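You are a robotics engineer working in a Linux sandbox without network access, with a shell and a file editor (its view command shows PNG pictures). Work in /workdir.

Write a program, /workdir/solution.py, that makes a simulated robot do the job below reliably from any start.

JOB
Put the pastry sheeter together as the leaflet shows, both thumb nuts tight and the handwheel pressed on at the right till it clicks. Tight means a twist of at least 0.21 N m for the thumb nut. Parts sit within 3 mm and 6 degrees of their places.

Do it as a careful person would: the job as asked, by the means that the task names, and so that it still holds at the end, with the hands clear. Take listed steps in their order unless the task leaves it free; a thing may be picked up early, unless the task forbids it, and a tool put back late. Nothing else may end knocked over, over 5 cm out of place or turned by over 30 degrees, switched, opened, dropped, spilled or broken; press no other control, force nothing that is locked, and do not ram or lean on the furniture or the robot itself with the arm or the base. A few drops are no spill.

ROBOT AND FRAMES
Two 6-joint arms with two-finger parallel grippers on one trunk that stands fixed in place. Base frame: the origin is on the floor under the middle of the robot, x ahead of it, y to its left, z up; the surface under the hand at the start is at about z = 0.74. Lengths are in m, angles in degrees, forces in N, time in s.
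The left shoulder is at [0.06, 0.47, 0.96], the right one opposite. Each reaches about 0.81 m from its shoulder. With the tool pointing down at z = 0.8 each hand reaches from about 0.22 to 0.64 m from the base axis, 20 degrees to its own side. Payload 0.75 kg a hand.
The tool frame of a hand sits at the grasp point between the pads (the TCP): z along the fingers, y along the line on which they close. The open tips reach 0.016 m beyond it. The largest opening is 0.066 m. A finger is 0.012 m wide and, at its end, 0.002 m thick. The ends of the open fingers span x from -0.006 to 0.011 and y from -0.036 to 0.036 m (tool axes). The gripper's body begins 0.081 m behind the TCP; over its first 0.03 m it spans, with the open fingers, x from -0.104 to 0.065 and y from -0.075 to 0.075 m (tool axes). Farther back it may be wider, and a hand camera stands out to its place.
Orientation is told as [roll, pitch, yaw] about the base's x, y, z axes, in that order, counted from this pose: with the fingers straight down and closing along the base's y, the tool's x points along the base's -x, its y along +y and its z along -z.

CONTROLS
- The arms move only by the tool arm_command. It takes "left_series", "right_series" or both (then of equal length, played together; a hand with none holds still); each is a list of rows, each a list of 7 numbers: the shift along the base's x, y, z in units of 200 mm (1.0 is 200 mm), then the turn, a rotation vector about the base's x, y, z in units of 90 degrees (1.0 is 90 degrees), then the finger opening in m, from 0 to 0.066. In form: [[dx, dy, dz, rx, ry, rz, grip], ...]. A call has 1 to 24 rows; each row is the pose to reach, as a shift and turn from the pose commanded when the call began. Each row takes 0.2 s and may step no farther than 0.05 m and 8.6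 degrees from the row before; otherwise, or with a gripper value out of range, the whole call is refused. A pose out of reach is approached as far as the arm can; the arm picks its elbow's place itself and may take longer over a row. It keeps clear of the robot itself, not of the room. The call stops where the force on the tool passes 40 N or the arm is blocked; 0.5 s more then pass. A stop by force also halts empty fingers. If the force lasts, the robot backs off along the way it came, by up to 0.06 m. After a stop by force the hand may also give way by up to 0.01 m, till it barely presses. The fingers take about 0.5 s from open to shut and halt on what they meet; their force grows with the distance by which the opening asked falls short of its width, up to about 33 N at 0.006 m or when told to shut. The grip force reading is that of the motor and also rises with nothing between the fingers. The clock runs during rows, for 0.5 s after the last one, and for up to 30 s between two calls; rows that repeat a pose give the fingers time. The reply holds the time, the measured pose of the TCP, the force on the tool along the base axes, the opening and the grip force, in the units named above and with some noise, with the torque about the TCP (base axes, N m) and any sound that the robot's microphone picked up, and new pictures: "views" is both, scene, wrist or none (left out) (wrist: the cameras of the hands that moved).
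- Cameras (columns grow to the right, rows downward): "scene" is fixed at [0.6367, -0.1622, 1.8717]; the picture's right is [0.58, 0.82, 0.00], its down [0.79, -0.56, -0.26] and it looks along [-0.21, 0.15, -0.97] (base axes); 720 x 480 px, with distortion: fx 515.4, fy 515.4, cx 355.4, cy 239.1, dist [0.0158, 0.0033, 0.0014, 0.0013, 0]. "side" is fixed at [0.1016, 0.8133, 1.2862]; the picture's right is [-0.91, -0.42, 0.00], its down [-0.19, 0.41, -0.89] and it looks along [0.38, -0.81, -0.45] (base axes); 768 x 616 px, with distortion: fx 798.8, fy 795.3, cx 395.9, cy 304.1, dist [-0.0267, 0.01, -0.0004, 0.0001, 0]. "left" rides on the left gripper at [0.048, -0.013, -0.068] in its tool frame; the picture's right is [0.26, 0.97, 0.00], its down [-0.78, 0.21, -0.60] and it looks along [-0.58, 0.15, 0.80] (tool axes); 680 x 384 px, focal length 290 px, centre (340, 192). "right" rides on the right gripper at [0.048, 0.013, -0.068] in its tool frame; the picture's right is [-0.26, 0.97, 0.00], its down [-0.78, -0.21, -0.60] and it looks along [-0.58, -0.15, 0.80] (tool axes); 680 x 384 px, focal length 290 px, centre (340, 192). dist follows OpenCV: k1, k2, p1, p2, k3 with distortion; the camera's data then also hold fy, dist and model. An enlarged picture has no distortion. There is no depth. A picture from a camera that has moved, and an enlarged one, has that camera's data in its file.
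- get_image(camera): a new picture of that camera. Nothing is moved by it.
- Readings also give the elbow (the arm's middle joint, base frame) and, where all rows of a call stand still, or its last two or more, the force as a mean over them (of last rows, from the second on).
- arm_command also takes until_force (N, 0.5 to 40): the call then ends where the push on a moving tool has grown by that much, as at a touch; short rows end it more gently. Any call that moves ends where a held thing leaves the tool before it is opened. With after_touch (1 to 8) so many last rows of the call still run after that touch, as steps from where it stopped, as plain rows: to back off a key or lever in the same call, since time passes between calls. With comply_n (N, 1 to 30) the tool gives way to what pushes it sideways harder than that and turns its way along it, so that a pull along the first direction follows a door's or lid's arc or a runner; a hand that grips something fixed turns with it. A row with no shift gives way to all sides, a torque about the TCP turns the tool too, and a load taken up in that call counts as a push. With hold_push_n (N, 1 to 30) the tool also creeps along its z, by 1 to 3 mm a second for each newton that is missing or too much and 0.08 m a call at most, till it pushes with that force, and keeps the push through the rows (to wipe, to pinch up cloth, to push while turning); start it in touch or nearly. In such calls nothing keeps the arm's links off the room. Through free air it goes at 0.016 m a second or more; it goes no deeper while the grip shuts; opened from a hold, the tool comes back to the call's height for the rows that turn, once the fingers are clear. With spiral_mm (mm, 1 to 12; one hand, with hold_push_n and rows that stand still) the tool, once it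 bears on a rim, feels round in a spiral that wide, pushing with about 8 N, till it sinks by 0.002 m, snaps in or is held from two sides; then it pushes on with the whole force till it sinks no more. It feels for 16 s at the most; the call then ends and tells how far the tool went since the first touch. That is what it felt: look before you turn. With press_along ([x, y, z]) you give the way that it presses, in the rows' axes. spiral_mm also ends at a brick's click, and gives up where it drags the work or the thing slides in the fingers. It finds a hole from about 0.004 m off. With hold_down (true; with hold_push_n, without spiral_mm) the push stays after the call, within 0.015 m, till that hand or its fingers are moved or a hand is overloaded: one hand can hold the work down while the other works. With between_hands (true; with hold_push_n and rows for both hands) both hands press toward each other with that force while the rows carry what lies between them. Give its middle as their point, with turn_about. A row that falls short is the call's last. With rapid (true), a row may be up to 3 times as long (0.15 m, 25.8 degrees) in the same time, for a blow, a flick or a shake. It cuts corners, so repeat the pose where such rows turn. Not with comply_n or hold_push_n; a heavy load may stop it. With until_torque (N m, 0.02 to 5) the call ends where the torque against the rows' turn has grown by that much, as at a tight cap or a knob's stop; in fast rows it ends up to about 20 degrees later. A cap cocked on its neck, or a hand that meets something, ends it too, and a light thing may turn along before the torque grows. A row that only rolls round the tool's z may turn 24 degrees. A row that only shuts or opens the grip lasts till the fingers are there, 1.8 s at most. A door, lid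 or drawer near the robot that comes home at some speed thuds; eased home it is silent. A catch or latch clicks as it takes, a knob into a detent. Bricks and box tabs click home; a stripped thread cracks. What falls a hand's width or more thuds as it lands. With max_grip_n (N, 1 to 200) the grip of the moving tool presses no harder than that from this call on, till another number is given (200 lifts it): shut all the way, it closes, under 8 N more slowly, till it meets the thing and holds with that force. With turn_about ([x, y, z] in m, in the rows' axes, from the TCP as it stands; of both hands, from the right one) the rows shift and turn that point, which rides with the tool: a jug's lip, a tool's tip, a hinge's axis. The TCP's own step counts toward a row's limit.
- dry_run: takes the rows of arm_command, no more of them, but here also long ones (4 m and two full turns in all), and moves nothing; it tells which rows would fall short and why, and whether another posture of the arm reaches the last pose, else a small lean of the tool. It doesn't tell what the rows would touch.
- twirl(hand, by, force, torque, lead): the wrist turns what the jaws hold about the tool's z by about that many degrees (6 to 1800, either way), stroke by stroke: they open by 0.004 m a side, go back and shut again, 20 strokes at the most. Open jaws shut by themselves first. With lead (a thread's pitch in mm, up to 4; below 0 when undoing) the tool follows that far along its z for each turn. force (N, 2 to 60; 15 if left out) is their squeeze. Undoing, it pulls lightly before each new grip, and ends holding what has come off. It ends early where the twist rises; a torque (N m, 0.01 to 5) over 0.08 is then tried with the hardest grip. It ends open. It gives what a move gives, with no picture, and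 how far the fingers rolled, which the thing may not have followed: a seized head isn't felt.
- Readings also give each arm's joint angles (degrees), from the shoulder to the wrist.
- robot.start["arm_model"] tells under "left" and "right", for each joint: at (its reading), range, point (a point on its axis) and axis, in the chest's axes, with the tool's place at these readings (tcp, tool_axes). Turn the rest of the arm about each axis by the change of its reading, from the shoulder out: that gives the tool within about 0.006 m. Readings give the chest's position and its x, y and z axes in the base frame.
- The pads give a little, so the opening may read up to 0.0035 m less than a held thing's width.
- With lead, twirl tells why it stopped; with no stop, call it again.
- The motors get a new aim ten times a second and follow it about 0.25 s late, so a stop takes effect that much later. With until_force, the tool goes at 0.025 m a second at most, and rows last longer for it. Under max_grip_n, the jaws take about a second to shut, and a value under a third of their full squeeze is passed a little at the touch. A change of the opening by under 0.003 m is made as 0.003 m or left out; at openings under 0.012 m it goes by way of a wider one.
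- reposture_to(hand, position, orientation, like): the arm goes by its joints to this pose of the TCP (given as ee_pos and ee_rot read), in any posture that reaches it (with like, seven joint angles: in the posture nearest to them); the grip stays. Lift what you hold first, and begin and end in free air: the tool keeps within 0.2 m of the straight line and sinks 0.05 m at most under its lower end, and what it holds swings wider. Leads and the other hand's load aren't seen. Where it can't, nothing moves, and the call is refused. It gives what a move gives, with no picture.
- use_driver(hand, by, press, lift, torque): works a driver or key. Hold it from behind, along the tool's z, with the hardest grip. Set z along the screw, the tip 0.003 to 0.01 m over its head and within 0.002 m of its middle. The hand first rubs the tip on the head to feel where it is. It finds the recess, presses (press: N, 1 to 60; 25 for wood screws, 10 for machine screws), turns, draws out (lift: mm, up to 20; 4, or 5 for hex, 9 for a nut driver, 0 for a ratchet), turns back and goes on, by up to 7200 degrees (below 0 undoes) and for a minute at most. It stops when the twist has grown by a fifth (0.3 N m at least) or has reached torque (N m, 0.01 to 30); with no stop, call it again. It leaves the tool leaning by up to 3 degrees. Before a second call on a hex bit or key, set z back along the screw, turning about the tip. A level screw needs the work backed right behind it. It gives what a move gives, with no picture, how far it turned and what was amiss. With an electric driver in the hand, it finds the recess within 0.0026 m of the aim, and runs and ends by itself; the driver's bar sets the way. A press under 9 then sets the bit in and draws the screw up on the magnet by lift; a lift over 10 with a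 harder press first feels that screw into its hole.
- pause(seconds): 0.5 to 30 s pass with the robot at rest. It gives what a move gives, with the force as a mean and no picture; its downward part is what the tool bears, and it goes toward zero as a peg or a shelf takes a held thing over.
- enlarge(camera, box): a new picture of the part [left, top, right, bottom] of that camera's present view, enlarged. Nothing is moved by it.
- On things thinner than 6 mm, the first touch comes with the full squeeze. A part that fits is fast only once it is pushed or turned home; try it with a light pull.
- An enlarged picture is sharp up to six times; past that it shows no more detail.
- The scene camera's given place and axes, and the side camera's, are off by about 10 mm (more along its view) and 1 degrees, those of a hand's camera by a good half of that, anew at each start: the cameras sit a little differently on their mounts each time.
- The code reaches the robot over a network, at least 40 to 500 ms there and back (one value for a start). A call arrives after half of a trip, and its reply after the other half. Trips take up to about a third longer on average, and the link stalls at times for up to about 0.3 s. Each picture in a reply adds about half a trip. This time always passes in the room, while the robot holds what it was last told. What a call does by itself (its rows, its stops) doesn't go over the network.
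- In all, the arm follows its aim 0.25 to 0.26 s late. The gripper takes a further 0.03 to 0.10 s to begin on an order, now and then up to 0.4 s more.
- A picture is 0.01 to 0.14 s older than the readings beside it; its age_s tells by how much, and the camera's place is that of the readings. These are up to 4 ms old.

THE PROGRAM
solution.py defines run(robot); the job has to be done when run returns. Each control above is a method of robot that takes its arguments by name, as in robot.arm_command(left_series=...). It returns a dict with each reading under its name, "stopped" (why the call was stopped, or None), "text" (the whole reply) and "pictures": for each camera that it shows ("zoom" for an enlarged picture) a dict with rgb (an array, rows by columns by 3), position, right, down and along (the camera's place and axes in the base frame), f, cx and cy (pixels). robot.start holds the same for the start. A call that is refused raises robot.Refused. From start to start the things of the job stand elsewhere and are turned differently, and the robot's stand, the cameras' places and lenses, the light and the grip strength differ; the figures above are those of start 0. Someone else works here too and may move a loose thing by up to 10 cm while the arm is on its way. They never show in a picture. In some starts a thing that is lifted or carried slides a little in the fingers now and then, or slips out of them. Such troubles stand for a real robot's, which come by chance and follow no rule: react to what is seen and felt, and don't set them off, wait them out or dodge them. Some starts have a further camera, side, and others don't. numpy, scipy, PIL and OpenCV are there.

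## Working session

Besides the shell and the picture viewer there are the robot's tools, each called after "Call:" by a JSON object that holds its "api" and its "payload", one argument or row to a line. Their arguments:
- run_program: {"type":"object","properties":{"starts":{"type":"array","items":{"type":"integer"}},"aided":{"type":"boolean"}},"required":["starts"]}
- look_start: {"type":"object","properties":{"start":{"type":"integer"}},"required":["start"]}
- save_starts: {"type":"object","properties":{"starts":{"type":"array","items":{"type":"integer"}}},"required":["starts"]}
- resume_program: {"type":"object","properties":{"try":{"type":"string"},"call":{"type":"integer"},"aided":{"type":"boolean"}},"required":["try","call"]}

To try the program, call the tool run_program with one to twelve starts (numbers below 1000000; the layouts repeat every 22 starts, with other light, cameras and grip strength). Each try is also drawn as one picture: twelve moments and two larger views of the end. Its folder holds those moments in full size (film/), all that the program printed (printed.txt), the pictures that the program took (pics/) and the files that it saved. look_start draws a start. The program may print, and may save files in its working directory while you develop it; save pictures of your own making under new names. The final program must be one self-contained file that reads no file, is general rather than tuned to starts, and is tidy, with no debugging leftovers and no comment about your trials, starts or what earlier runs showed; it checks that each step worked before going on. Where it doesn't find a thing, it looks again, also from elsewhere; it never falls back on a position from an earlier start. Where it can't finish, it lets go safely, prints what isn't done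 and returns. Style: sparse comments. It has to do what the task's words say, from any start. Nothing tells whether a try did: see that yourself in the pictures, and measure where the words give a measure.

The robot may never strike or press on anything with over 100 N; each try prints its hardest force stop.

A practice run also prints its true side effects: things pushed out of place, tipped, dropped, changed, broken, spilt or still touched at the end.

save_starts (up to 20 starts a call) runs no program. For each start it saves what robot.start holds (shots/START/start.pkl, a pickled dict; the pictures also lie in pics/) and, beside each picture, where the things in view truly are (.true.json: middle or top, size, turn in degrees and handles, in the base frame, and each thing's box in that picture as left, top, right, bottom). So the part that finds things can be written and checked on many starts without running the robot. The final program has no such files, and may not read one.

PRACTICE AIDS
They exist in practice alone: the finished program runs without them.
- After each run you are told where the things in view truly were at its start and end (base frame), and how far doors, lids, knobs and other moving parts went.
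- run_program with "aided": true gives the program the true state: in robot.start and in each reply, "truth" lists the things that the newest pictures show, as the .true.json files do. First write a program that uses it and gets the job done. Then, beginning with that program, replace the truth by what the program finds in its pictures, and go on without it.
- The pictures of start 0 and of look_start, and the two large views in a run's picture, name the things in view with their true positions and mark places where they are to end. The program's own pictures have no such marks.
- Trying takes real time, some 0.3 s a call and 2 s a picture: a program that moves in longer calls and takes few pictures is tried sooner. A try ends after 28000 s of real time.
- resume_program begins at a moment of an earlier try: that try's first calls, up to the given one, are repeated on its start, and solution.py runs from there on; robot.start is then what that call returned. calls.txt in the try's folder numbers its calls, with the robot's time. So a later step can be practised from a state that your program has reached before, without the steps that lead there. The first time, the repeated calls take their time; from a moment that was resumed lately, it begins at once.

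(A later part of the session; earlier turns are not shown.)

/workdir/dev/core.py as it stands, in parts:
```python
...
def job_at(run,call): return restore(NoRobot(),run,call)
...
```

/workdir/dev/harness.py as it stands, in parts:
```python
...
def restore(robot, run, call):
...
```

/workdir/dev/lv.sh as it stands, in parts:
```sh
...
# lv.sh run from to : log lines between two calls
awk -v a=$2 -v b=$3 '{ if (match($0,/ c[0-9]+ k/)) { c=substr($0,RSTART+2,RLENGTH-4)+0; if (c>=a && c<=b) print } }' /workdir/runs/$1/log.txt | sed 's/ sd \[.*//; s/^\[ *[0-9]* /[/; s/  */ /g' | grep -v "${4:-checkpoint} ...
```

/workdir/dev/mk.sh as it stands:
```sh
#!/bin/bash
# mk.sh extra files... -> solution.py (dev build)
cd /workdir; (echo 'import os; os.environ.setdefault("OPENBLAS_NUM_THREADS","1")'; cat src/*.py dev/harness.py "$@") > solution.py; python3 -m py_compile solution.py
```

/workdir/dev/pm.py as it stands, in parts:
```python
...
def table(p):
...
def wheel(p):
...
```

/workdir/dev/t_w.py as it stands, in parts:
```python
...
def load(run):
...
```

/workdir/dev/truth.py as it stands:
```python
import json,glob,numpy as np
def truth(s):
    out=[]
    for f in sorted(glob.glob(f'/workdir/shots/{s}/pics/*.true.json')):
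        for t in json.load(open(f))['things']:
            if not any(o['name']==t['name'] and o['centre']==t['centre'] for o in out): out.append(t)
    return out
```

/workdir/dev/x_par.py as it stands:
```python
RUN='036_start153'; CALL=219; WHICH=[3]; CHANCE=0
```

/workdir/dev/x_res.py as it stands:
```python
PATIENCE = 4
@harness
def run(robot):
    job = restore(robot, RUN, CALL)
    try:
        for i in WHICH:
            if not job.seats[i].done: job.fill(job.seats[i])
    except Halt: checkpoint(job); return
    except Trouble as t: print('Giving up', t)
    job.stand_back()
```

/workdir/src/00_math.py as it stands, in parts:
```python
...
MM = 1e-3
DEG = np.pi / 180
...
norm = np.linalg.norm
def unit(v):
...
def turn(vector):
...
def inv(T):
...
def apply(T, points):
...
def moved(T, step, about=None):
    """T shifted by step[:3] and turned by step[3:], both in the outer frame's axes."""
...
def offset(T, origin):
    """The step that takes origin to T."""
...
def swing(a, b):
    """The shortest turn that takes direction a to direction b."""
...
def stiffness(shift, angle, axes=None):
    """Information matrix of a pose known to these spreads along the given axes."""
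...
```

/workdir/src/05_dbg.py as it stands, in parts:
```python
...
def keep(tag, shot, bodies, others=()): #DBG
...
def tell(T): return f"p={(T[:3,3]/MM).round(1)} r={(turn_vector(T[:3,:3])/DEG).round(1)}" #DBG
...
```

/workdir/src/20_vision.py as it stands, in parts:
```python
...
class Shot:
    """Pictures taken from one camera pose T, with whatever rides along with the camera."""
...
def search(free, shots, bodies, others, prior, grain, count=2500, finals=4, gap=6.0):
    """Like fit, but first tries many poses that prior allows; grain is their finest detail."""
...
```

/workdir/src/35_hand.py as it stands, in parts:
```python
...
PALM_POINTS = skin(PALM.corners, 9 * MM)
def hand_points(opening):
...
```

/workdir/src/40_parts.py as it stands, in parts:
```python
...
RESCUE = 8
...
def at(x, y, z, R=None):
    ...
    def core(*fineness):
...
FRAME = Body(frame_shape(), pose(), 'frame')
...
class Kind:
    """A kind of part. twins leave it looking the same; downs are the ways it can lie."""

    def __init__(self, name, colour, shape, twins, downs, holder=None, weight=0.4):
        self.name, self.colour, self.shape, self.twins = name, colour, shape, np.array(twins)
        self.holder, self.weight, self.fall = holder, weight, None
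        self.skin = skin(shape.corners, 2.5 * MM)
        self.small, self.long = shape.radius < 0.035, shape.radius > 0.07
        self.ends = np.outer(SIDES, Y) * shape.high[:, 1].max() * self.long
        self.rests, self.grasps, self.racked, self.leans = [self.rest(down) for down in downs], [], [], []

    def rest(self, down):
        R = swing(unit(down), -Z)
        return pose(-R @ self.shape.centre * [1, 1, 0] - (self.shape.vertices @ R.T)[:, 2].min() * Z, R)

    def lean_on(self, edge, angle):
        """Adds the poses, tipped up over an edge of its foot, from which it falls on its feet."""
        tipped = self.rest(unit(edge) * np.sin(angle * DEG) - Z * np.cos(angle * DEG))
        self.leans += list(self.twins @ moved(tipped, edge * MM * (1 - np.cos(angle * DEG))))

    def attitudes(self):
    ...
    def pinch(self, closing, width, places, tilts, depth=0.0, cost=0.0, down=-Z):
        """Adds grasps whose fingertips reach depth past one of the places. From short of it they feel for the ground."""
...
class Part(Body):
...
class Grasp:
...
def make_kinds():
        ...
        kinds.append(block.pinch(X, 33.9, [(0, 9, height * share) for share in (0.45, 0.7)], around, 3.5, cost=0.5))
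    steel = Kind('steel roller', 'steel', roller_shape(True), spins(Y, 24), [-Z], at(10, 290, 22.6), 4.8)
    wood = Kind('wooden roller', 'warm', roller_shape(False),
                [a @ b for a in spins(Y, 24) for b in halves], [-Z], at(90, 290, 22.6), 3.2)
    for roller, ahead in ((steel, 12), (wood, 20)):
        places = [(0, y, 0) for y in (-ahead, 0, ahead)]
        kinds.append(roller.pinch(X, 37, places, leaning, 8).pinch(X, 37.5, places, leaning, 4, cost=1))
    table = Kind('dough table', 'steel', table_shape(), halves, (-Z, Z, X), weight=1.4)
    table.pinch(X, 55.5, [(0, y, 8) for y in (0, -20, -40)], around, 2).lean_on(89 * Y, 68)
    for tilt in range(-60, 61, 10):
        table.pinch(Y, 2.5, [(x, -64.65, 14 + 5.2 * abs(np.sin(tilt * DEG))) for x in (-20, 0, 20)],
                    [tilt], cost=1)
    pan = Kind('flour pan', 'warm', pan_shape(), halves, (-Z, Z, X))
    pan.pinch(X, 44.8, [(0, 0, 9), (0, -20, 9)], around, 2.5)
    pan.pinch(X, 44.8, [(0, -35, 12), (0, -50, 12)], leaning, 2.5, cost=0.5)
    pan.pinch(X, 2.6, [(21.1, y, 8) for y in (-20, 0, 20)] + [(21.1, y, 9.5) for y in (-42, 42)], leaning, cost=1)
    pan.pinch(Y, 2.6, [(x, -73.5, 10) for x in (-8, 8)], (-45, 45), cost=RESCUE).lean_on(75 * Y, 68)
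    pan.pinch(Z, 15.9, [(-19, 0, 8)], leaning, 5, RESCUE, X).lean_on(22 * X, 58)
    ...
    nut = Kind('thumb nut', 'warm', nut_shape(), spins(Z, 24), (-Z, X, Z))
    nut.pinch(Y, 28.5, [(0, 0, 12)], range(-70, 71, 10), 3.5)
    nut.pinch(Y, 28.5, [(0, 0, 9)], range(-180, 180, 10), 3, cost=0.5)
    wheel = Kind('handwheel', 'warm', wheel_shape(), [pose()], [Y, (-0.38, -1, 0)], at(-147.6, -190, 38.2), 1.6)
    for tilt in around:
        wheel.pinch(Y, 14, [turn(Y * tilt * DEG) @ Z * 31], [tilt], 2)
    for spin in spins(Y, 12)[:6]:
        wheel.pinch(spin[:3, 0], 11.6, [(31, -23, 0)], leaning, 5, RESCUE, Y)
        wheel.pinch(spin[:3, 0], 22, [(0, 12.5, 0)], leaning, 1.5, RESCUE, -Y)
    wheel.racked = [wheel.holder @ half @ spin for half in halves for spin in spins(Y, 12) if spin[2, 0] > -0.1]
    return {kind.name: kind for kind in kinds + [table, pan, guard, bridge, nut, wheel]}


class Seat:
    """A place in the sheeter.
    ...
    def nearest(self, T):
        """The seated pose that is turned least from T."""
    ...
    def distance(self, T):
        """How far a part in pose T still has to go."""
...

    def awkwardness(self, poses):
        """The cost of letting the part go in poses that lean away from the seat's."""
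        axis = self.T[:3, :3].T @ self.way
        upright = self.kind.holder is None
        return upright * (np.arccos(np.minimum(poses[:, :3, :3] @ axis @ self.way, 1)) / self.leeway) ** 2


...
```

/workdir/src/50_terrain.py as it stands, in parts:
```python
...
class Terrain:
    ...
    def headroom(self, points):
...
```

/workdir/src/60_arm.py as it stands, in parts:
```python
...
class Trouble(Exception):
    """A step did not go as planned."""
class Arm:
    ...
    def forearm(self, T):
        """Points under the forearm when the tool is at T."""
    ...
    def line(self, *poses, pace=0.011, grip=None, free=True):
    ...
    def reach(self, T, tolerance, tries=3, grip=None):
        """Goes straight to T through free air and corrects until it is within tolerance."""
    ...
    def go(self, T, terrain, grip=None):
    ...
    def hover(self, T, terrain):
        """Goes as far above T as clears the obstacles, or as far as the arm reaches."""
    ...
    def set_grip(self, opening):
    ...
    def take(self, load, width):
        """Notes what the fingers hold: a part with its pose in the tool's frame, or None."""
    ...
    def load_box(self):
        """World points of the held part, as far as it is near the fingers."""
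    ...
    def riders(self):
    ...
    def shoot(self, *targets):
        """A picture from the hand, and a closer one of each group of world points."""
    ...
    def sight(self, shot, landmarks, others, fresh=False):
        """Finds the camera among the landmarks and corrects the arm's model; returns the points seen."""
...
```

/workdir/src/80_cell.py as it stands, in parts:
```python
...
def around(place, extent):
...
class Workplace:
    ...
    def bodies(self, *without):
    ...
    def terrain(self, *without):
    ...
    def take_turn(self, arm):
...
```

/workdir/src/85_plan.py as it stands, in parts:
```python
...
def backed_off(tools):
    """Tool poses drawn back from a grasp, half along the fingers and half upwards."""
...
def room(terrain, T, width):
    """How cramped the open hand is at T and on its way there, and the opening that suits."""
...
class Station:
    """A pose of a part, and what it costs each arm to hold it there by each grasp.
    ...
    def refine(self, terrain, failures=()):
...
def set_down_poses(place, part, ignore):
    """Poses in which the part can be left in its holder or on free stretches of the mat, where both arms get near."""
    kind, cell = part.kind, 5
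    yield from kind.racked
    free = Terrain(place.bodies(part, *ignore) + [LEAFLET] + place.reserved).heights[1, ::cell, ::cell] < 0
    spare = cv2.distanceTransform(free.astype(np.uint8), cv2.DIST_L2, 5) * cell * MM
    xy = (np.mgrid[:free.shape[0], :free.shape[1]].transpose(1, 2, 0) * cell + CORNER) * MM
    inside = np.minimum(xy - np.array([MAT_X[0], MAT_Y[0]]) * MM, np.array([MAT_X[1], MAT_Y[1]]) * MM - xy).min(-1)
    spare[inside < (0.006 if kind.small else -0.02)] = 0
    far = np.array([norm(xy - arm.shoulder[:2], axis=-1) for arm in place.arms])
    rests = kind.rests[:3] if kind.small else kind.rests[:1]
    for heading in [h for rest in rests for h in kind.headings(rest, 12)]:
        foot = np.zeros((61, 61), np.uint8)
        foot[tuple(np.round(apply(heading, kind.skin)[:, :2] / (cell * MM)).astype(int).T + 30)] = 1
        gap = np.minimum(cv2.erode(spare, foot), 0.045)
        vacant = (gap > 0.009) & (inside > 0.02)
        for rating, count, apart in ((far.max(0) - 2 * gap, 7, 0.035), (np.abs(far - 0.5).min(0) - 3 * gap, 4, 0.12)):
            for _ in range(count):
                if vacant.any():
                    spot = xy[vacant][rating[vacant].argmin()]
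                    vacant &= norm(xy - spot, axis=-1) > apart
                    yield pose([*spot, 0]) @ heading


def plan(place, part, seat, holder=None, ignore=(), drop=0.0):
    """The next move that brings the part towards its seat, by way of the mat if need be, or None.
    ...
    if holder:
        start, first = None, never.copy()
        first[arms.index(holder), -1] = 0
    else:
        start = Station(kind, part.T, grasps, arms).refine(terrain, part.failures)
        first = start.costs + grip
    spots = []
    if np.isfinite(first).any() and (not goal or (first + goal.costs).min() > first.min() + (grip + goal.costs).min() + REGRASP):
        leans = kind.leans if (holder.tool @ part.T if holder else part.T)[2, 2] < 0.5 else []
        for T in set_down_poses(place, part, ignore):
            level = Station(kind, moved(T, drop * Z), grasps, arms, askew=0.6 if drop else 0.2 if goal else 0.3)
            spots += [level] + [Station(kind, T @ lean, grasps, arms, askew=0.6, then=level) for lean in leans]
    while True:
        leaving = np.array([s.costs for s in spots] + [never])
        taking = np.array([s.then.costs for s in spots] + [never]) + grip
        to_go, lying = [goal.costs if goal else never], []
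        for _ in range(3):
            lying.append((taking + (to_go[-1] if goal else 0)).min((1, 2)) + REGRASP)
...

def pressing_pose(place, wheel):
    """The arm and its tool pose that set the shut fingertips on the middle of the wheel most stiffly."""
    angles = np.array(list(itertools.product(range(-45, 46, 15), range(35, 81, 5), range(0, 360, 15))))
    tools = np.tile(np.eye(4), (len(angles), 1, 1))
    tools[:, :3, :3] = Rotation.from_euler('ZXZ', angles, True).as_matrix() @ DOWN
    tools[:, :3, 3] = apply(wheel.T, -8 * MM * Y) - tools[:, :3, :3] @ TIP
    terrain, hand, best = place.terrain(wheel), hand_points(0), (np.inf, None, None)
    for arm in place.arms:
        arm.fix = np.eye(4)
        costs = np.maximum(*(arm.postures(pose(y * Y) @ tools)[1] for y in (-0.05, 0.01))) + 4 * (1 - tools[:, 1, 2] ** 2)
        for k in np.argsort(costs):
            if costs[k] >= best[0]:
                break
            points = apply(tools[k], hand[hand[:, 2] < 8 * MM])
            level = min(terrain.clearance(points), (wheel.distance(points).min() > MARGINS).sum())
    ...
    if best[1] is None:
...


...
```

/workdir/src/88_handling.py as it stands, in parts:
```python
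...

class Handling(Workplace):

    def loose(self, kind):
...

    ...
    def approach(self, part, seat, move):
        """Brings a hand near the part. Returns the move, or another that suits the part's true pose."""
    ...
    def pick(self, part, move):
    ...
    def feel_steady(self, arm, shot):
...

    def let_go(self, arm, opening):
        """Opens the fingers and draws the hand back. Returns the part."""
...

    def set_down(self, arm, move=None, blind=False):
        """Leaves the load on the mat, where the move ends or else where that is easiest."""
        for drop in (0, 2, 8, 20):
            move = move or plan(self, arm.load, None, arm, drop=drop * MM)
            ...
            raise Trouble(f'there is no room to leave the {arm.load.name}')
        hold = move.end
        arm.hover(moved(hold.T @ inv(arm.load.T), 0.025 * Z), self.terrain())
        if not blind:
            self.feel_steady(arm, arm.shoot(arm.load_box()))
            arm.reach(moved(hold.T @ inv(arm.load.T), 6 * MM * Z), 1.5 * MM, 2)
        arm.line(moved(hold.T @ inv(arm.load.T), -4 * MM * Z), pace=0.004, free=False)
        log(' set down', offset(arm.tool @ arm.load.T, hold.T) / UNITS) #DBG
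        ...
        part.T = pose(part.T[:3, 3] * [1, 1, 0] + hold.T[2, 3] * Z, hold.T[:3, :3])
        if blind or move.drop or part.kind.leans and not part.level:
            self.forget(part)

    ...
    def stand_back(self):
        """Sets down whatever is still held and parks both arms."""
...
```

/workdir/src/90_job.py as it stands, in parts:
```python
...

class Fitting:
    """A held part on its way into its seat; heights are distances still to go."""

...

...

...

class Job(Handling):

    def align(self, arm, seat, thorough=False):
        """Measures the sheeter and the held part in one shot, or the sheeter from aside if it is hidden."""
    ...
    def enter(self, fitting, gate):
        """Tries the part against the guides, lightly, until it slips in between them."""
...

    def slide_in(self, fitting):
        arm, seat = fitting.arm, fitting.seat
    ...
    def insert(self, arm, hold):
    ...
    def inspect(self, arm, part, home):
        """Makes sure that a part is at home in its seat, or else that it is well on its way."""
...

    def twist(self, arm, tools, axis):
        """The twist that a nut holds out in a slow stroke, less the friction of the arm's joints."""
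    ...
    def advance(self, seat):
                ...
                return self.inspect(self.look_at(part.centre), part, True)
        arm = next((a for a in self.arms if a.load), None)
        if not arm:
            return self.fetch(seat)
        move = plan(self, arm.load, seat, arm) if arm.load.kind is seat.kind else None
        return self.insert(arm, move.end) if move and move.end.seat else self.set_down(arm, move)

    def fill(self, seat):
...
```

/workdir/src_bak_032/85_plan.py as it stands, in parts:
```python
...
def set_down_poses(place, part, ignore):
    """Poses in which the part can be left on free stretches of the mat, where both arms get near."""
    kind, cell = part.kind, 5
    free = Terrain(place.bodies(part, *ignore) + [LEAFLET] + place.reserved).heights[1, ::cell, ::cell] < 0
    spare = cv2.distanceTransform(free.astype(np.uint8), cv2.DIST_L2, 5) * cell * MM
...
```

```bash
cd /workdir/dev; cat > t_lw.py <<'EOF'
from core import *
import re
def wheel_job(run):
    l=[l for l in open(f'/workdir/runs/{run}/log.txt') if '== handwheel' in l][0]
    c=int(re.search(r' ?c(\d+) ',l).group(1)); return job_at(run,c),c
if __name__=='__main__':
    import core
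    msgs=[]
    core.log=lambda *a: msgs.append(' '.join(map(str,a)))
    for run in sys.argv[1:]:
        job,c=wheel_job(run); seat=job.seats[-1]; w=job.loose(seat.kind)[0]
        print(run,c)
        for r,rest in enumerate(w.kind.rests):
            out=[]
            for a in range(0,360,45):
                w.T=at(13,-228,0,turn(Z*a*DEG))@rest
                m=plan(job,w,seat)
                out.append(f'{m.cost:.0f}/{len(m.holds)//2-1}/w{m.grasp.width/MM:.0f}' if m else '--')
            print(' rest',r,*out)
EOF
time python t_lw.py 036_start154 039_start158 039_start163; cat harness.py | head -60
```

```text
036_start154 737
 rest 0 9/0/w12 9/0/w12 9/0/w12 9/0/w12 9/0/w12 9/0/w12 9/0/w12 9/0/w12
 rest 1 -- -- -- -- -- -- -- --
039_start158 807
 rest 0 9/0/w12 9/0/w12 9/0/w12 9/0/w12 9/0/w12 9/0/w12 9/0/w12 9/0/w12
 rest 1 25/1/w22 25/1/w22 25/1/w22 25/1/w22 25/1/w22 25/1/w22 25/1/w22 25/1/w22
039_start163 759
 rest 0 9/0/w12 9/0/w12 9/0/w12 9/0/w12 9/0/w12 9/0/w12 9/0/w12 9/0/w12
 rest 1 21/1/w22 21/1/w22 21/1/w22 21/1/w22 21/1/w22 21/1/w22 21/1/w22 21/1/w22
import traceback
class Rec:
    def __init__(self, robot):
        self.__dict__.update(r=robot, start=robot.start, Refused=robot.Refused, calls=0, last=robot.start)
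    def __getattr__(self, name):
        f = getattr(self.r, name)
        def call(**k):
            self.calls += 1
            out = f(**k)
            if 'time' in out and 'left_ee_pos' in out: self.last = out
            if 'heard' in out.get('text', '') or out.get('stopped'):
                log('   !', name, out.get('stopped'), [l for l in out.get('text', '').split('\n') if 'heard' in l])
            return out
        return call
def harness(body):
    def run(robot):
        cv2.setNumThreads(1)
        robot = Rec(robot); DEV.update(on=True, robot=robot)
        try: body(robot)
        except Exception:
            log(traceback.format_exc()); print(traceback.format_exc()[-500:])
        import resource; log('END cpu', round(time.process_time()), 'rss', resource.getrusage(0).ru_maxrss>>10)
    return run
ARM_STATE = ('q', 'aim', 'grip', 'sag', 'band', 'unsure', 'fix', 'width', 'opening')
def slim(start):
    s = {k: v for k, v in start.items() if k != 'pictures'}
    s['pictures'] = {n: {k: v for k, v in p.items() if k != 'rgb'} for n, p in start['pictures'].items()}
    return s
def save_state(job):
    r = DEV['robot']
    d = dict(start=slim(r.start), scene=job.scene, calls=r.calls, done=[s.done for s in job.seats],
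             parts=[(p.name, p.T, job.seats.index(p.seat) if p.seat else None) for p in job.parts],
             arms=[dict({k: getattr(a, k) for k in ARM_STATE}, adrift=a.adrift, base0=a.model.base0, x=a.model.x, cov=a.model.covariance,
                        sightings=a.model.sightings, load=a.load and (a.load.name, a.load.T)) for a in job.arms])
    pickle.dump(d, open(f'ck_{r.calls}.pkl', 'wb')); log('checkpoint', r.calls)
def restore(robot, run, call):
    import glob
    d = pickle.load(open(sorted(glob.glob(f'/workdir/runs/{run}*/ck_{call}.pkl'), key=len)[0], 'rb'))
    robot.start, robot.calls = d['start'], d['calls']
    for side in ('left', 'right'): robot.start['pictures'][side]['rgb'] = np.zeros((384, 680, 3), np.uint8)
    robot.start['pictures']['scene']['rgb'] = np.zeros((480, 720, 3), np.uint8)
    job = Job(robot); job.scene = d['scene']; job.arms = []
    for name, T, seat in d['parts']:
        p = Part(job.kinds[name], T); p.seat = None if seat is None else job.seats[seat]; job.parts.append(p)
    for i, s in enumerate(job.seats): s.done = d['done'][i] if 'done' in d else any(p.seat is s for p in job.parts)
    for side, s in zip(('left', 'right'), d['arms']):
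        a = Arm(robot, side, s['base0']); job.arms.append(a)
        for k in ARM_STATE: setattr(a, k, s[k])
        a.model._use(s['x']); a.model.covariance, a.model.sightings = s['cov'], s['sightings']
        a.adrift = s.get('adrift', False); job.trunk = Body(TRUNK, a.model.base, 'trunk')
        a.load = s['load'] and Part(job.kinds[s['load'][0]], s['load'][1])
    return job
real	1m38.698s
user	1m38.215s
sys	0m0.316s
```

```bash
cd /workdir/dev; cat > t_lw2.py <<'EOF'
from t_lw import *
job,c=wheel_job(sys.argv[1]); seat=job.seats[-1]; w=job.loose(seat.kind)[0]; kind=w.kind
hub=[i for i,g in enumerate(kind.grasps) if abs(g.width-0.022)<1e-4]
print(len(hub),sorted({round(np.degrees(np.arccos(-kind.grasps[i].T[1,2]))) for i in hub}))
w.T=at(13,-228,0)@kind.rests[1]
ter=job.terrain(w)
s=Station(kind,w.T,kind.grasps,job.arms); print('start',np.isfinite(s.costs[:,hub]).sum(1)); s.refine(ter); print(np.isfinite(s.costs[:,hub]).sum(1))
for T in kind.racked[::3]:
    s=Station(kind,T,kind.grasps,job.arms,askew=0.2); a=s.costs[:,hub].min(1); s.refine(ter); print(T[1,1].round(),a,s.costs[:,hub].min(1))
EOF
python t_lw2.py 036_start154; python t_lw2.py 039_start163
```

```text
60 [0, 15, 30]
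start [ 0 54]
[ 0 45]
1.0 [1.32  inf] [inf inf]
1.0 [1.32  inf] [inf inf]
1.0 [1.32  inf] [inf inf]
-1.0 [ inf 4.67] [inf inf]
-1.0 [ inf 4.67] [inf inf]
60 [0, 15, 30]
start [ 0 51]
[ 0 41]
1.0 [1.82  inf] [inf inf]
1.0 [1.82  inf] [inf inf]
1.0 [1.82  inf] [inf inf]
-1.0 [ inf 0.88] [ inf 0.88]
-1.0 [ inf 0.88] [ inf 0.88]
```

```bash
cd /workdir/dev; cat > t_lw3.py <<'EOF'
from t_lw import *
import core
job,c=wheel_job(sys.argv[1]); seat=job.seats[-1]; w=job.loose(seat.kind)[0]; kind=w.kind
m=plan(job,w,seat); arm=m.arm; job.parts.remove(w)
core.log=lambda *a: print(*a)
rng=np.random.default_rng(0)
for k in range(10):
    d=rng.normal(size=6)*[1.5,0,1.5,0.3,2,0.3]*UNITS
    arm.take(Part(kind,moved(inv(m.grasp.T),d)),0.014); print((d/UNITS).round(1),end=' ')
    mv=plan(job,arm.load,seat,arm)
    if mv and not mv.end.seat:
        T=mv.end.tool; p=Part(kind,mv.end.T); out=backed_off(T)[:3,3]-T[:3,3]
        print('     gaps', np.array([p.distance(apply(T,hand_points(mv.end.opening))+s*out).min() for s in np.linspace(0,1,8)])/MM)
EOF
python t_lw3.py 036_start154
```

```text
[ 0.2 -0.   1.   0.  -1.1  0.1]  plan handwheel: right g210 w14 cost 2.3 via 0 [2.3] tilt [59] open 20 rel 5 
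[ 2.   0.  -1.1 -0.4 -1.2  0. ]  plan handwheel: right g210 w14 cost 2.6 via 0 [2.6] tilt [59] open 27 rel 5 
[-3.5 -0.  -1.9 -0.2 -1.1 -0.1]  plan handwheel: right g210 w14 cost 6.4 via 0 [6.4] tilt [59] open 27 rel 5 
[ 0.6  0.  -0.2  0.4 -1.3  0.1]  plan handwheel: right g210 w14 cost 2.3 via 0 [2.3] tilt [59] open 20 rel 5 
[ 1.4  0.  -1.1 -0.3 -0.9  0.1]  plan handwheel: right g210 w14 cost 2.3 via 0 [2.3] tilt [59] open 20 rel 5 
[-1.5 -0.  -0.2  0.2  0.4  0.1]  plan handwheel: right g210 w14 cost 3.4 via 0 [3.4] tilt [60] open 20 rel 5 
[-1.  -0.   1.2  0.4 -2.5  0.5]  plan handwheel: right g210 w14 cost 2.2 via 0 [2.2] tilt [57] open 20 rel 5 
[ 2.   0.   0.4 -0.1  2.9  0.6]  plan handwheel: right g210 w14 cost 3.5 via 0 [3.5] tilt [63] open 20 rel 5 
[ 2.7  0.   0.5 -0.4 -0.   0.2]  plan handwheel: right g210 w14 cost 2.4 via 0 [2.4] tilt [60] open 20 rel 5 
[-1.9  0.   0.6  0.2 -2.4 -0.2]  plan handwheel: right g210 w14 cost 2.2 via 0 [2.2] tilt [58] open 20 rel 5 
```

```bash
cd /workdir/runs; ls 036_start154/pics | grep right.png | tail -8 | tr '\n' ' '; python - <<'EOF'
import json,glob,numpy as np
np.set_printoptions(precision=3,suppress=True)
M=np.array([[-0.26,0.97,0],[-0.78,-0.21,-0.6],[-0.58,-0.15,0.8]]).T
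for f in ['040_start1100/pics/%d_right.json'%n for n in (780,786,790)]+sorted(glob.glob('036_start154/pics/*_right.json'))[-7:-3]:
    d=json.load(open(f)); R=np.array([d['right'],d['down'],d['along']]).T@M.T
    print(f,np.array(d['position'])-R@[0.048,0.013,-0.068],'z',R[:,2],'x',R[:,0])
EOF
f=($(ls 036_start154/pics/*_right.png | tail -7)); python /workdir/sheet.py /workdir/v/a.png 2 640 040_start1100/pics/786_right.png 040_start1100/pics/790_right.png ${f[1]} ${f[2]}
```

```text
741_right.png 796_right.png 800_right.png 807_right.png 811_right.png 820_right.png 825_right.png 837_right.png 040_start1100/pics/780_right.json [ 0.312 -0.176  0.88 ] z [ 0.02  -0.013 -1.   ] x [ 0.996 -0.144  0.018]
040_start1100/pics/786_right.json [ 0.311 -0.177  0.876] z [ 0.016 -0.006 -1.   ] x [ 0.996 -0.141  0.012]
040_start1100/pics/790_right.json [ 0.311 -0.176  0.86 ] z [ 0.032 -0.026 -0.999] x [ 0.995 -0.144  0.032]
036_start154/pics/796_right.json [ 0.502 -0.112  0.965] z [ 0.244  0.128 -0.961] x [-0.807 -0.532 -0.28 ]
036_start154/pics/800_right.json [ 0.324 -0.18   0.881] z [ 0.01  -0.009 -1.   ] x [-0.994  0.154 -0.016]
036_start154/pics/807_right.json [ 0.324 -0.182  0.876] z [-0.034  0.002 -0.999] x [-0.994  0.151  0.03 ]
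036_start154/pics/811_right.json [ 0.434 -0.153  0.842] z [ 0.854 -0.147 -0.499] x [-0.494  0.066 -0.874]
```

View /workdir/v/a.png

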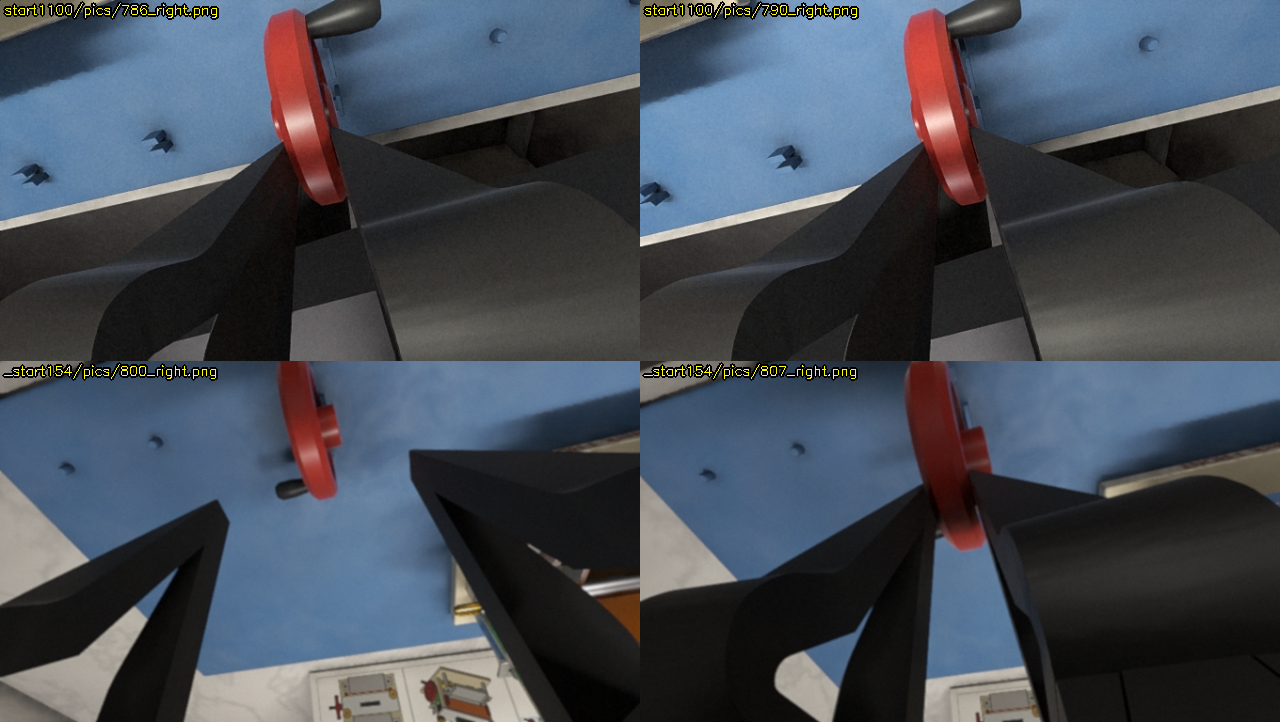

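```bash
cd /workdir; cat > dev/x_rack.py <<'EOF'
@harness
def run(robot):
    job = restore(robot, '036_start154', 737)
    seat = job.seats[-1]; kind = seat.kind; every = kind.grasps
    def peep(tag, arm):
        shot = arm.shoot(around(kind.holder[:3, 3], 0.04))
        p = Part(kind, kind.holder.copy())
        f = search(p, [Shot(shot.T, shot.views, shot.riders[:1])], [p], [], stiffness(4 * MM, 4 * DEG), 0.8 * MM, 1500, 2, 4)
        log(' PEEP', tag, f'{f.score:.2f}', tell(p.T), 'tool', tell(arm.tool), f'op {arm.opening/MM:.1f}')
        keep('peep', shot, [p], [])
    try:
        for g in (24, 24, 25, 24, 25):
            w = job.loose(kind)[0]
            kind.grasps = [every[g]]; kind.racked = [kind.holder]
            move = plan(job, w, None)
            job.pick(w, job.approach(w, None, move)); arm = move.arm
            hold = plan(job, arm.load, None, arm).end
            log(' hold', tell(hold.T), hold.opening)
            arm.hover(moved(hold.T @ inv(arm.load.T), 0.025 * Z), job.terrain())
            job.feel_steady(arm, arm.shoot(arm.load_box()))
            arm.reach(moved(hold.T @ inv(arm.load.T), 6 * MM * Z), 1.5 * MM, 2)
            peep('above', arm)
            arm.line(moved(hold.T @ inv(arm.load.T), -4 * MM * Z), pace=0.004, free=False)
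            peep('down', arm)
            part = job.let_go(arm, hold.opening); part.T = hold.T.copy()
            peep('gone', arm)
    except Trouble as t: print('Giving up', t)
    job.stand_back()
EOF
dev/mk.sh dev/x_rack.py
```

```text
(no output)
```

Call:
{"api": "resume_program", "payload": {
  "try": "036_start154",
  "call": 737
}}

```text
start 154: the program ran to its end; ended at 1650 s after 82 calls; force stops 0; side effects: none; picture: runs/041_start154/film.png
truly, at the start (base frame, m): flour pan middle [0.354, -0.331, 0.763], turned -101.0 degrees; lower bearing middle [0.406, 0.236, 0.768], turned -177.0 degrees; lower bearing middle [0.351, 0.205, 0.768], turned -1.0 degrees; gap block middle [0.431, 0.154, 0.775], turned 113.0 degrees; gap block middle [0.521, 0.404, 0.775], turned -32.0 degrees; top block middle [0.497, 0.126, 0.768], turned -110.0 degrees; top block middle [0.426, 0.355, 0.768], turned 93.0 degrees; steel roller middle [0.563, 0.251, 0.777], turned -11.0 degrees; wooden roller middle [0.643, 0.244, 0.777], turned -11.0 degrees; dough table middle [0.439, -0.317, 0.766], turned -101.0 degrees; dough table middle [0.488, -0.439, 0.766], turned -102.0 degrees; finger guard middle [0.331, 0.011, 0.777], turned -101.0 degrees; bridge plate middle [0.482, 0.276, 0.777], turned -101.0 degrees; thumb nut middle [0.282, -0.285, 0.764], turned -101.0 degrees; thumb nut middle [0.354, -0.45, 0.749], turned 172.0 degrees; handwheel middle [0.314, -0.188, 0.793], turned -11.0 degrees
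truly, at the end (base frame, m): flour pan middle [0.499, -0.022, 0.778], turned 79.0 degrees; lower bearing middle [0.515, 0.06, 0.808], turned -101.0 degrees; lower bearing middle [0.482, -0.107, 0.808], turned 79.0 degrees; gap block middle [0.482, -0.107, 0.842], turned 79.0 degrees; gap block middle [0.515, 0.061, 0.842], turned -101.0 degrees; top block middle [0.481, -0.106, 0.876], turned -101.0 degrees; top block middle [0.515, 0.06, 0.876], turned -101.0 degrees; steel roller middle [0.496, -0.033, 0.815], turned -11.0 degrees; wooden roller middle [0.498, -0.023, 0.856], turned -12.0 degrees; dough table middle [0.559, -0.035, 0.832], turned -101.0 degrees; dough table middle [0.438, -0.011, 0.832], turned 78.0 degrees; finger guard middle [0.463, -0.015, 0.871], turned -101.0 degrees; bridge plate middle [0.499, -0.024, 0.904], turned -101.0 degrees; thumb nut middle [0.494, 0.064, 0.905], turned 138.0 degrees; thumb nut middle [0.502, -0.11, 0.905], turned -85.0 degrees; handwheel middle [0.312, -0.214, 0.77], turned -1.0 degrees
Giving up the handwheel keeps eluding the hand
```

```bash
cd /workdir; grep "PEEP\|recheck\|plan \|shut\|heard" runs/041_start154/log.txt | sed 's/^\[ *[0-9]* /[/; s/  */ /g' | cut -c1-190
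```

```text
[c737 k0] plan handwheel aside: right g0 w14 cost 8.0 via 1 [0.0, 0.0, 0.0] tilt [0, 0] open 27 rel 0 p=[-147.6 -190. 38.2] r=[0. 0. 0.]
[c741 k0] recheck handwheel 0.71 0.71 n 574 p=[-147.6 -190. 37.8] r=[ 1.5 0.4 -0.5] by [ 0.19 0.01 -0.8 ]
[c744 k1] shut 13.4 of 14.0 force 33.2 [ 0.16 -0.96 -0.34 -0.22 -0.12 -0.11]
[c747 k2] plan handwheel aside: right g1 w14 cost 7.0 via 1 [0.0, 0.0] tilt [0] open 27 rel 0 p=[-147.6 -190. 38.2] r=[0. 0. 0.]
[c754 k3] PEEP above 0.73 p=[-147.4 -190.2 43.4] r=[-0.5 4.9 0.1] tool p=[-150.3 -190. 87.7] r=[179.8 0.5 1.1] op 13.4
[c757 k4] PEEP down 0.73 p=[-147.9 -190.5 37.8] r=[-0.4 4.1 0.1] tool p=[-150.8 -190.5 82. ] r=[-179.9 -0.5 -1. ] op 13.4
[c762 k5] PEEP gone 0.72 p=[-147.7 -190.3 37.9] r=[-0.4 -1.5 -0.3] tool p=[-150.7 -190.1 126.4] r=[-179.9 -0.3 -1. ] op 26.5
[c762 k6] plan handwheel aside: right g0 w14 cost 8.0 via 1 [0.0, 0.0, 0.0] tilt [0, 0] open 27 rel 0 p=[-147.6 -190. 38.2] r=[0. 0. 0.]
[c765 k6] recheck handwheel 0.74 0.74 n 555 p=[-147.8 -190.1 37.7] r=[-0. -0.1 -0.3] by [-0.23 -0.14 -0.47]
[c768 k7] shut 13.4 of 14.0 force 32.4 [ 0.17 -0.5 -0.82 -0.08 0.12 -0.03]
[c771 k8] plan handwheel aside: right g1 w14 cost 7.0 via 1 [0.0, 0.0] tilt [1] open 27 rel 0 p=[-147.6 -190. 38.2] r=[0. 0. 0.]
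[c778 k9] PEEP above 0.37 p=[-146.9 -185.3 55.5] r=[-1.6 2. -3.7] tool p=[-149.6 -186. 97.5] r=[-178.9 0.6 -1.2] op 14.3
[c781 k10] PEEP down 0.38 p=[-149.8 -191.1 39.1] r=[ 1.1 -5.4 -0.5] tool p=[-149.2 -186.3 84.6] r=[-179. 0.3 -1.1] op 11.0
[c786 k11] PEEP gone 0.77 p=[-147.9 -189.6 37. ] r=[ 1.2 -0.3 -0.4] tool p=[-149.3 -187.1 128.6] r=[-179.2 0. -0.8] op 26.9
[c786 k12] plan handwheel aside: right g0 w14 cost 8.0 via 1 [0.0, 0.0, 0.0] tilt [0, 0] open 27 rel 0 p=[-147.6 -190. 38.2] r=[0. 0. 0.]
[c791 k12] recheck handwheel 0.74 0.74 n 515 p=[-148.5 -190.5 36.7] r=[-0.1 0.4 -0. ] by [-0.89 -0.53 -1.5 ]
[c794 k13] shut 13.3 of 14.0 force 33.4 [-0.77 -0.87 -0.43 -0.21 0.04 -0.07]
[c797 k14] plan handwheel aside: right g1 w14 cost 7.0 via 1 [0.0, 0.0] tilt [1] open 27 rel 0 p=[-147.6 -190. 38.2] r=[0. 0. 0.]
[c804 k15] PEEP above 0.70 p=[-145.4 -187.8 54.9] r=[-1.2 5.7 0.2] tool p=[-141.5 -186.9 97.9] r=[ 0.1 179.2 0.5] op 13.3
[c807 k16] PEEP down 0.43 p=[-141. -186.5 40.3] r=[ 0.2 -0. 2.5] tool p=[-141.4 -186.4 91.4] r=[ 0.3 178.9 1.1] op 13.6
[c812 k17] PEEP gone 0.23 p=[-150. -198.2 39.4] r=[-7.1 -0. 6.6] tool p=[-141.5 -186.7 135.5] r=[ 0.5 178.9 1.3] op 27.2
[c812 k18] plan handwheel aside: right g0 w14 cost 8.0 via 1 [0.0, 0.0, 0.0] tilt [0, 0] open 27 rel 0 p=[-147.6 -190. 38.2] r=[0. 0. 0.]
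[c817 k18] recheck handwheel 0.17 0.13 n 413 p=[-144.9 -191.7 33.3] r=[ 2.3 -0. -0.7] by [ 2.6 -1.65 -5.26]
```

```bash
cd /workdir/dev; cat > t_lw3.py <<'EOF'
from t_lw import *
import core
rng=np.random.default_rng(0)
for run in sys.argv[1:]:
    job,c=wheel_job(run); seat=job.seats[-1]; w=job.loose(seat.kind)[0]; kind=w.kind
    arm=job.arms[1]; job.parts.remove(w); ter=job.terrain()
    s=Station(kind,seat.T,[kind.grasps[24]],job.arms,seat)
    print(run)
    for k in np.flatnonzero(np.isfinite(s.strain[1])):
        T=s.tools[k]
        print('  tilt',round(np.degrees(np.arctan2(T[0,2],-T[2,2]))),f'strain {s.strain[1,k]:.1f}','forearm',ter.headroom(arm.forearm(T))/MM,'palm',ter.headroom(apply(T,hand_points(0.02)[-len(PALM_POINTS):]))/MM,[room(ter,moved(T,-Y*r*MM),0.014)[0] for r in (0.5,2.5,5)])
    out=[]
    for k in range(30):
        d=rng.normal(size=6)*[1,0,1,0.3,2,0.3]*UNITS
        g=Grasp(inv(moved(inv(kind.grasps[24].T),d)),0.014,0)
        out.append(Station(kind,seat.T,[g],job.arms,seat).refine(ter).costs.min())
    print('  ',np.sort(out).round(0))
EOF
python t_lw3.py 036_start154 039_start159 039_start162
```

```text
036_start154
  tilt 0 strain 0.0 forearm [129.54 128.04 125.51 120.48] palm [20.29 18.79 12.13  7.1 ] [inf, inf, inf]
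  tilt -15 strain 1.4 forearm [206.89 205.39 202.89  92.75] palm [15.55 14.05 11.55  4.13] [inf, inf, inf]
  tilt 60 strain 1.0 forearm [85.2  83.7  80.51 74.82] palm [36.64 35.14 32.64 27.64] [16.7, 16, 16]
  tilt 45 strain 0.4 forearm [110.95 109.44 106.94 101.94] palm [62.18 58.76 47.64 36.04] [inf, inf, 5.7]
  tilt 30 strain 0.2 forearm [127.2  125.62 123.12 118.12] palm [41.89 40.38 37.86 23.24] [inf, inf, inf]
  tilt 15 strain 0.0 forearm [208.01 206.51 204.01 199.01] palm [24.98 23.48 20.97  7.74] [inf, inf, inf]
   [3. 3. 3. 3. 3. 3. 3. 3. 3. 3. 3. 3. 3. 3. 3. 3. 3. 3. 3. 3. 3. 3. 6. 6. 7. 7. 7. 7. 7. 7.]
039_start159
  tilt 0 strain 0.2 forearm [129.45 125.83 123.31 118.26] palm [19.47 17.97 12.03  6.98] [inf, inf, inf]
  tilt 60 strain 2.6 forearm [144.2 142.7 140.2 135.2] palm [36.64 35.14 32.64 27.64] [inf, inf, 16.7]
  tilt 45 strain 0.5 forearm [190.63 189.13 186.63 180.83] palm [57.95 56.44 45.58 33.98] [inf, 5.7, 1.9]
  tilt 30 strain 0.2 forearm [207.61 206.11 203.61 196.85] palm [41.84 40.33 37.8  23.13] [inf, inf, inf]
  tilt 15 strain 0.0 forearm [222.62 221.12 218.62 172.68] palm [24.17 22.66 20.16  7.61] [inf, inf, inf]
   [ 2.  3.  3.  3.  3.  3.  3.  3.  3.  3.  3.  3.  3.  3.  3.  3.  3.  3.  3.  3.  4.  7.  7.  7.  7.  7.  7.  7.  7. 19.]
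039_start162
  tilt 0 strain 2.3 forearm [128.81 127.29 122.9  117.81] palm [19.41 17.91 11.3   6.3 ] [inf, inf, inf]
  tilt 60 strain 1.8 forearm [144.2 142.7 140.2 135.2] palm [36.64 35.14 32.64 27.64] [inf, inf, 16.7]
  tilt 45 strain 0.4 forearm [190.72 189.22 186.05 173.07] palm [61.46 59.95 46.94 35.33] [inf, 5.7, 1.9]
  tilt 30 strain 0.2 forearm [212.04 210.54 203.33 198.33] palm [41.32 39.8  37.25 23.95] [inf, inf, inf]
  tilt 15 strain 0.0 forearm [224.01 221.57 218.   213.  ] palm [24.11 22.6  20.09  7.11] [inf, inf, inf]
   [2. 3. 3. 3. 3. 3. 3. 3. 3. 3. 3. 3. 3. 3. 3. 3. 3. 3. 3. 3. 3. 3. 3. 7. 7. 7. 7. 7. 7. 8.]
```

```bash
cd /workdir; cp -r src src_bak_040; python - <<'EOF'
import sys,re
sys.path.insert(0,'/workdir/dev'); from ed import sub
# leaning poses for any first rest
sub('40', """        self.rests, self.grasps, self.racked, self.leans = [self.rest(down) for down in downs], [], [], []

    def rest(self, down):
        R = swing(unit(down), -Z)
""", """        self.rests = [self.rest(down) for down in downs]
        self.grasps, self.guides, self.racked, self.leans = [], [], [], []

    def rest(self, down, tip=0 * X):
        R = turn(tip) @ swing(unit(down), -Z)
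""")
sub('40', """        tipped = self.rest(unit(edge) * np.sin(angle * DEG) - Z * np.cos(angle * DEG))
        self.leans += list(self.twins @ moved(tipped, edge * MM * (1 - np.cos(angle * DEG))))
""", """        tipped = self.rest(-self.rests[0][2, :3], np.cross(Z, unit(edge)) * angle * DEG)
        self.leans += list(self.twins @ inv(self.rests[0]) @ moved(tipped, edge * MM * (1 - np.cos(angle * DEG))))
""")
sub('40', """        wheel.pinch(spin[:3, 0], 22, [(0, 12.5, 0)], leaning, 1.5, RESCUE, -Y)
""", """        wheel.pinch(spin[:3, 0], 22, [(0, 12.5, 0)], leaning, 1.5, RESCUE, -Y)
    for edge in (-X, Y, -Y):
        wheel.lean_on(38 * edge, 77)
""")
sub('40', """    table.pinch(X, 55.5, [(0, y, 8) for y in (0, -20, -40)], around, 2).lean_on(89 * Y, 68)
""", """    table.guides, table.grasps = table.pinch(X, 23.6, [(0, -81, 11)], leaning, 5).grasps, []
    table.pinch(X, 55.5, [(0, y, 8) for y in (0, -20, -40)], around, 2).lean_on(89 * Y, 68)
""")
sub('85', """    \"\"\"Poses in which the part can be left in its holder or on free stretches of the mat, where both arms get near.\"\"\"
    kind, cell = part.kind, 5
    yield from kind.racked
""", """    \"\"\"Poses in which the part can be left on free stretches of the mat, where both arms get near.\"\"\"
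    kind, cell = part.kind, 5
""")
sub('85', """        leans = kind.leans if (holder.tool @ part.T if holder else part.T)[2, 2] < 0.5 else []
""", """        leans = kind.leans if (holder.tool @ part.T if holder else part.T)[2, :3] @ kind.rests[0][2, :3] < 0.5 else []
        spots = [Station(kind, T, grasps, arms, askew=0.2) for T in kind.racked if goal]
""")
s=open('src/90_job.py').read(); h=open('src/88_handling.py').read()
a=s.index('class Fitting:'); b=s.index('class Job(Handling):'); c=s.index('    def align('); d=s.index('    def slide_in(')
fitting, methods = s[a:b], s[c:d]
s=s[:a]+s[b:c]+s[d:]
h=h.replace('class Handling(Workplace):', fitting+'class Handling(Workplace):').replace('    def let_go(', methods+'    def let_go(')
open('src/90_job.py','w').write(s); open('src/88_handling.py','w').write(h)
sub('88', """        \"\"\"Leaves the load on the mat, where the move ends or else where that is easiest.\"\"\"
""", """        \"\"\"Leaves the load where the move ends, on the mat or in its holder, or else where that is easiest.\"\"\"
""")
sub('88', """        hold = move.end
        arm.hover(moved(hold.T @ inv(arm.load.T), 0.025 * Z), self.terrain())
        if not blind:
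            self.feel_steady(arm, arm.shoot(arm.load_box()))
            arm.reach(moved(hold.T @ inv(arm.load.T), 6 * MM * Z), 1.5 * MM, 2)
""", """        hold, kind = move.end, arm.load.kind
        racked = kind.racked and norm(offset(hold.T, kind.holder)[:3]) < 1 * MM
        arm.hover(moved(hold.T @ inv(arm.load.T), 0.025 * Z), self.terrain())
        if not blind:
            self.feel_steady(arm, arm.shoot(arm.load_box()))
        if racked:
            hold.seat = Seat(kind, kind.name, hold.T, 13)
            self.enter(Fitting(arm, hold), *hold.seat.gates)
        elif not blind:
            arm.reach(moved(hold.T @ inv(arm.load.T), 6 * MM * Z), 1.5 * MM, 2)
""")
sub('88', "if blind or move.drop or part.kind.leans and not part.level:", "if blind or move.drop or kind.leans and not (part.level or racked):")
sub('85', """def pressing_pose(""", """def guiding_hold(place, part, seat):
    \"\"\"The arm and the hold that pinch the part's higher end right above its place in the seat.\"\"\"
    end = max(apply(part.T, part.kind.ends), key=lambda point: point[2])
    station = Station(part.kind, moved(seat.T, (end - seat.T[:3, 3]) * Z), part.kind.guides, place.arms)
    station.strain[:, norm(station.tools[:, :3, 3] - end, axis=1) > part.shape.radius] = np.inf
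    costs = station.refine(place.terrain(part)).costs
    arm, grasp = np.unravel_index(costs.argmin(), costs.shape)
    if np.isinf(costs[arm, grasp]):
        raise Trouble(f'no hand can guide the {seat.label}')
    log(f' guide {place.arms[arm].side} {costs[arm, grasp]:.1f}', tell(station.hold(arm, grasp).tool)) #DBG
    return place.arms[arm], station.hold(arm, grasp)


def pressing_pose(""")
sub('90', """    def twist(self""", """    def coax(self, part, seat):
        \"\"\"Centres an end that has landed on top of its pin with a pinch, so that it drops on.\"\"\"
        part.tries += 1
        arm, hold = guiding_hold(self, part, seat)
        self.take_turn(arm)
        arm.go(backed_off(hold.tool), self.terrain(), hold.opening)
        arm.sight(arm.shoot(), [FRAME], self.bodies())
        arm.reach(moved(hold.tool, 0.3 * offset(backed_off(hold.tool), hold.tool)), 2 * MM)
        arm.reach(hold.tool, 1.2 * MM, 5)
        arm.set_grip(0)
        log(f' pinched {arm.opening/MM:.1f}', offset(arm.tool, hold.tool) / UNITS) #DBG
        arm.set_grip(hold.opening)
        arm.line(backed_off(hold.tool))
        part.seat = seat
        self.inspect(arm, part, True)

    def twist(self""")
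sub('90', """        arm = next((a for a in self.arms if a.load), None)
        if not arm:
""", """        arm = next((a for a in self.arms if a.load), None)
        if not arm:
            for part in self.loose(seat.kind):
                if seat.kind.guides and part.tries < 2 and seat.catches(part.T):
                    return self.coax(part, seat)
""")
sub('40', """    def awkwardness(self""", """    def catches(self, T):
        \"\"\"Whether a part in pose T is home at one end and held up near the gate at the other.\"\"\"
        gaps = np.sort(norm(apply(T, self.kind.ends) - apply(self.nearest(T), self.kind.ends), axis=1))
        return gaps[0] < 0.5 * self.gates[0] < gaps[1] < 1.3 * self.gates[0]

    def awkwardness(self""")
sub('40', '''"""A kind of part. twins leave it looking the same; downs are the ways it can lie."""''', '''"""A kind of part. twins leave it looking the same; downs are the ways it can lie.

    It can be carried by its grasps, and only steered by its guides."""''')
EOF
cd dev; time python t_lw.py 036_start154 039_start158; cd ..;  echo "RUN='039_start162'; CALL=513; WHICH=[9]; CHANCE=0" > dev/x_par.py; dev/mk.sh dev/x_par.py dev/x_res.py
```

```text
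036_start154 737
 rest 0 9/0/w12 9/0/w12 9/0/w12 9/0/w12 9/0/w12 9/0/w12 9/0/w12 9/0/w12
 rest 1 26/1/w22 26/1/w22 26/1/w22 26/1/w22 26/1/w22 26/1/w22 26/1/w22 26/1/w22
039_start158 807
 rest 0 9/0/w12 9/0/w12 9/0/w12 9/0/w12 9/0/w12 9/0/w12 9/0/w12 9/0/w12
 rest 1 25/1/w22 25/1/w22 25/1/w22 25/1/w22 25/1/w22 25/1/w22 25/1/w22 25/1/w22
real	1m27.179s
user	1m26.767s
sys	0m0.273s
```

Call:
{"api": "resume_program", "payload": {
  "try": "039_start162",
  "call": 513
}}

```text
start 162: the program ran to its end; ended at 972 s after 15 calls; force stops 0; side effects: none; picture: runs/042_start162/film.png
truly, at the start (base frame, m): flour pan middle [0.441, -0.336, 0.763], turned -92.0 degrees; lower bearing middle [0.54, 0.442, 0.75], turned 42.0 degrees; lower bearing middle [0.361, 0.174, 0.768], turned -24.0 degrees; gap block middle [0.379, 0.395, 0.775], turned -66.0 degrees; gap block middle [0.356, 0.282, 0.775], turned -155.0 degrees; top block middle [0.47, 0.132, 0.768], turned -157.0 degrees; top block middle [0.325, 0.086, 0.768], turned 143.0 degrees; steel roller middle [0.548, 0.273, 0.777], turned -2.0 degrees; wooden roller middle [0.628, 0.279, 0.777], turned -2.0 degrees; dough table middle [0.522, -0.308, 0.766], turned -92.0 degrees; dough table middle [0.64, -0.371, 0.766], turned -117.0 degrees; finger guard middle [0.36, -0.004, 0.777], turned -92.0 degrees; bridge plate middle [0.464, 0.283, 0.777], turned -92.0 degrees; thumb nut middle [0.362, -0.304, 0.764], turned -92.0 degrees; thumb nut middle [0.358, -0.429, 0.764], turned 31.0 degrees; handwheel middle [0.377, -0.203, 0.793], turned -2.0 degrees
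truly, at the end (base frame, m): flour pan middle [0.53, -0.009, 0.778], turned -91.0 degrees; lower bearing middle [0.528, -0.094, 0.808], turned 88.0 degrees; lower bearing middle [0.533, 0.076, 0.808], turned -92.0 degrees; gap block middle [0.533, 0.076, 0.842], turned 88.0 degrees; gap block middle [0.528, -0.094, 0.842], turned -92.0 degrees; top block middle [0.532, 0.077, 0.876], turned -92.0 degrees; top block middle [0.528, -0.094, 0.876], turned 88.0 degrees; steel roller middle [0.531, -0.017, 0.815], turned -2.0 degrees; wooden roller middle [0.531, -0.009, 0.856], turned -2.0 degrees; dough table middle [0.592, -0.01, 0.832], turned -92.0 degrees; dough table middle [0.64, -0.371, 0.766], turned -117.0 degrees; finger guard middle [0.36, -0.004, 0.777], turned -92.0 degrees; bridge plate middle [0.464, 0.283, 0.777], turned -92.0 degrees; thumb nut middle [0.362, -0.304, 0.764], turned -92.0 degrees; thumb nut middle [0.358, -0.429, 0.764], turned 31.0 degrees; handwheel middle [0.377, -0.203, 0.793], turned -2.0 degrees
```

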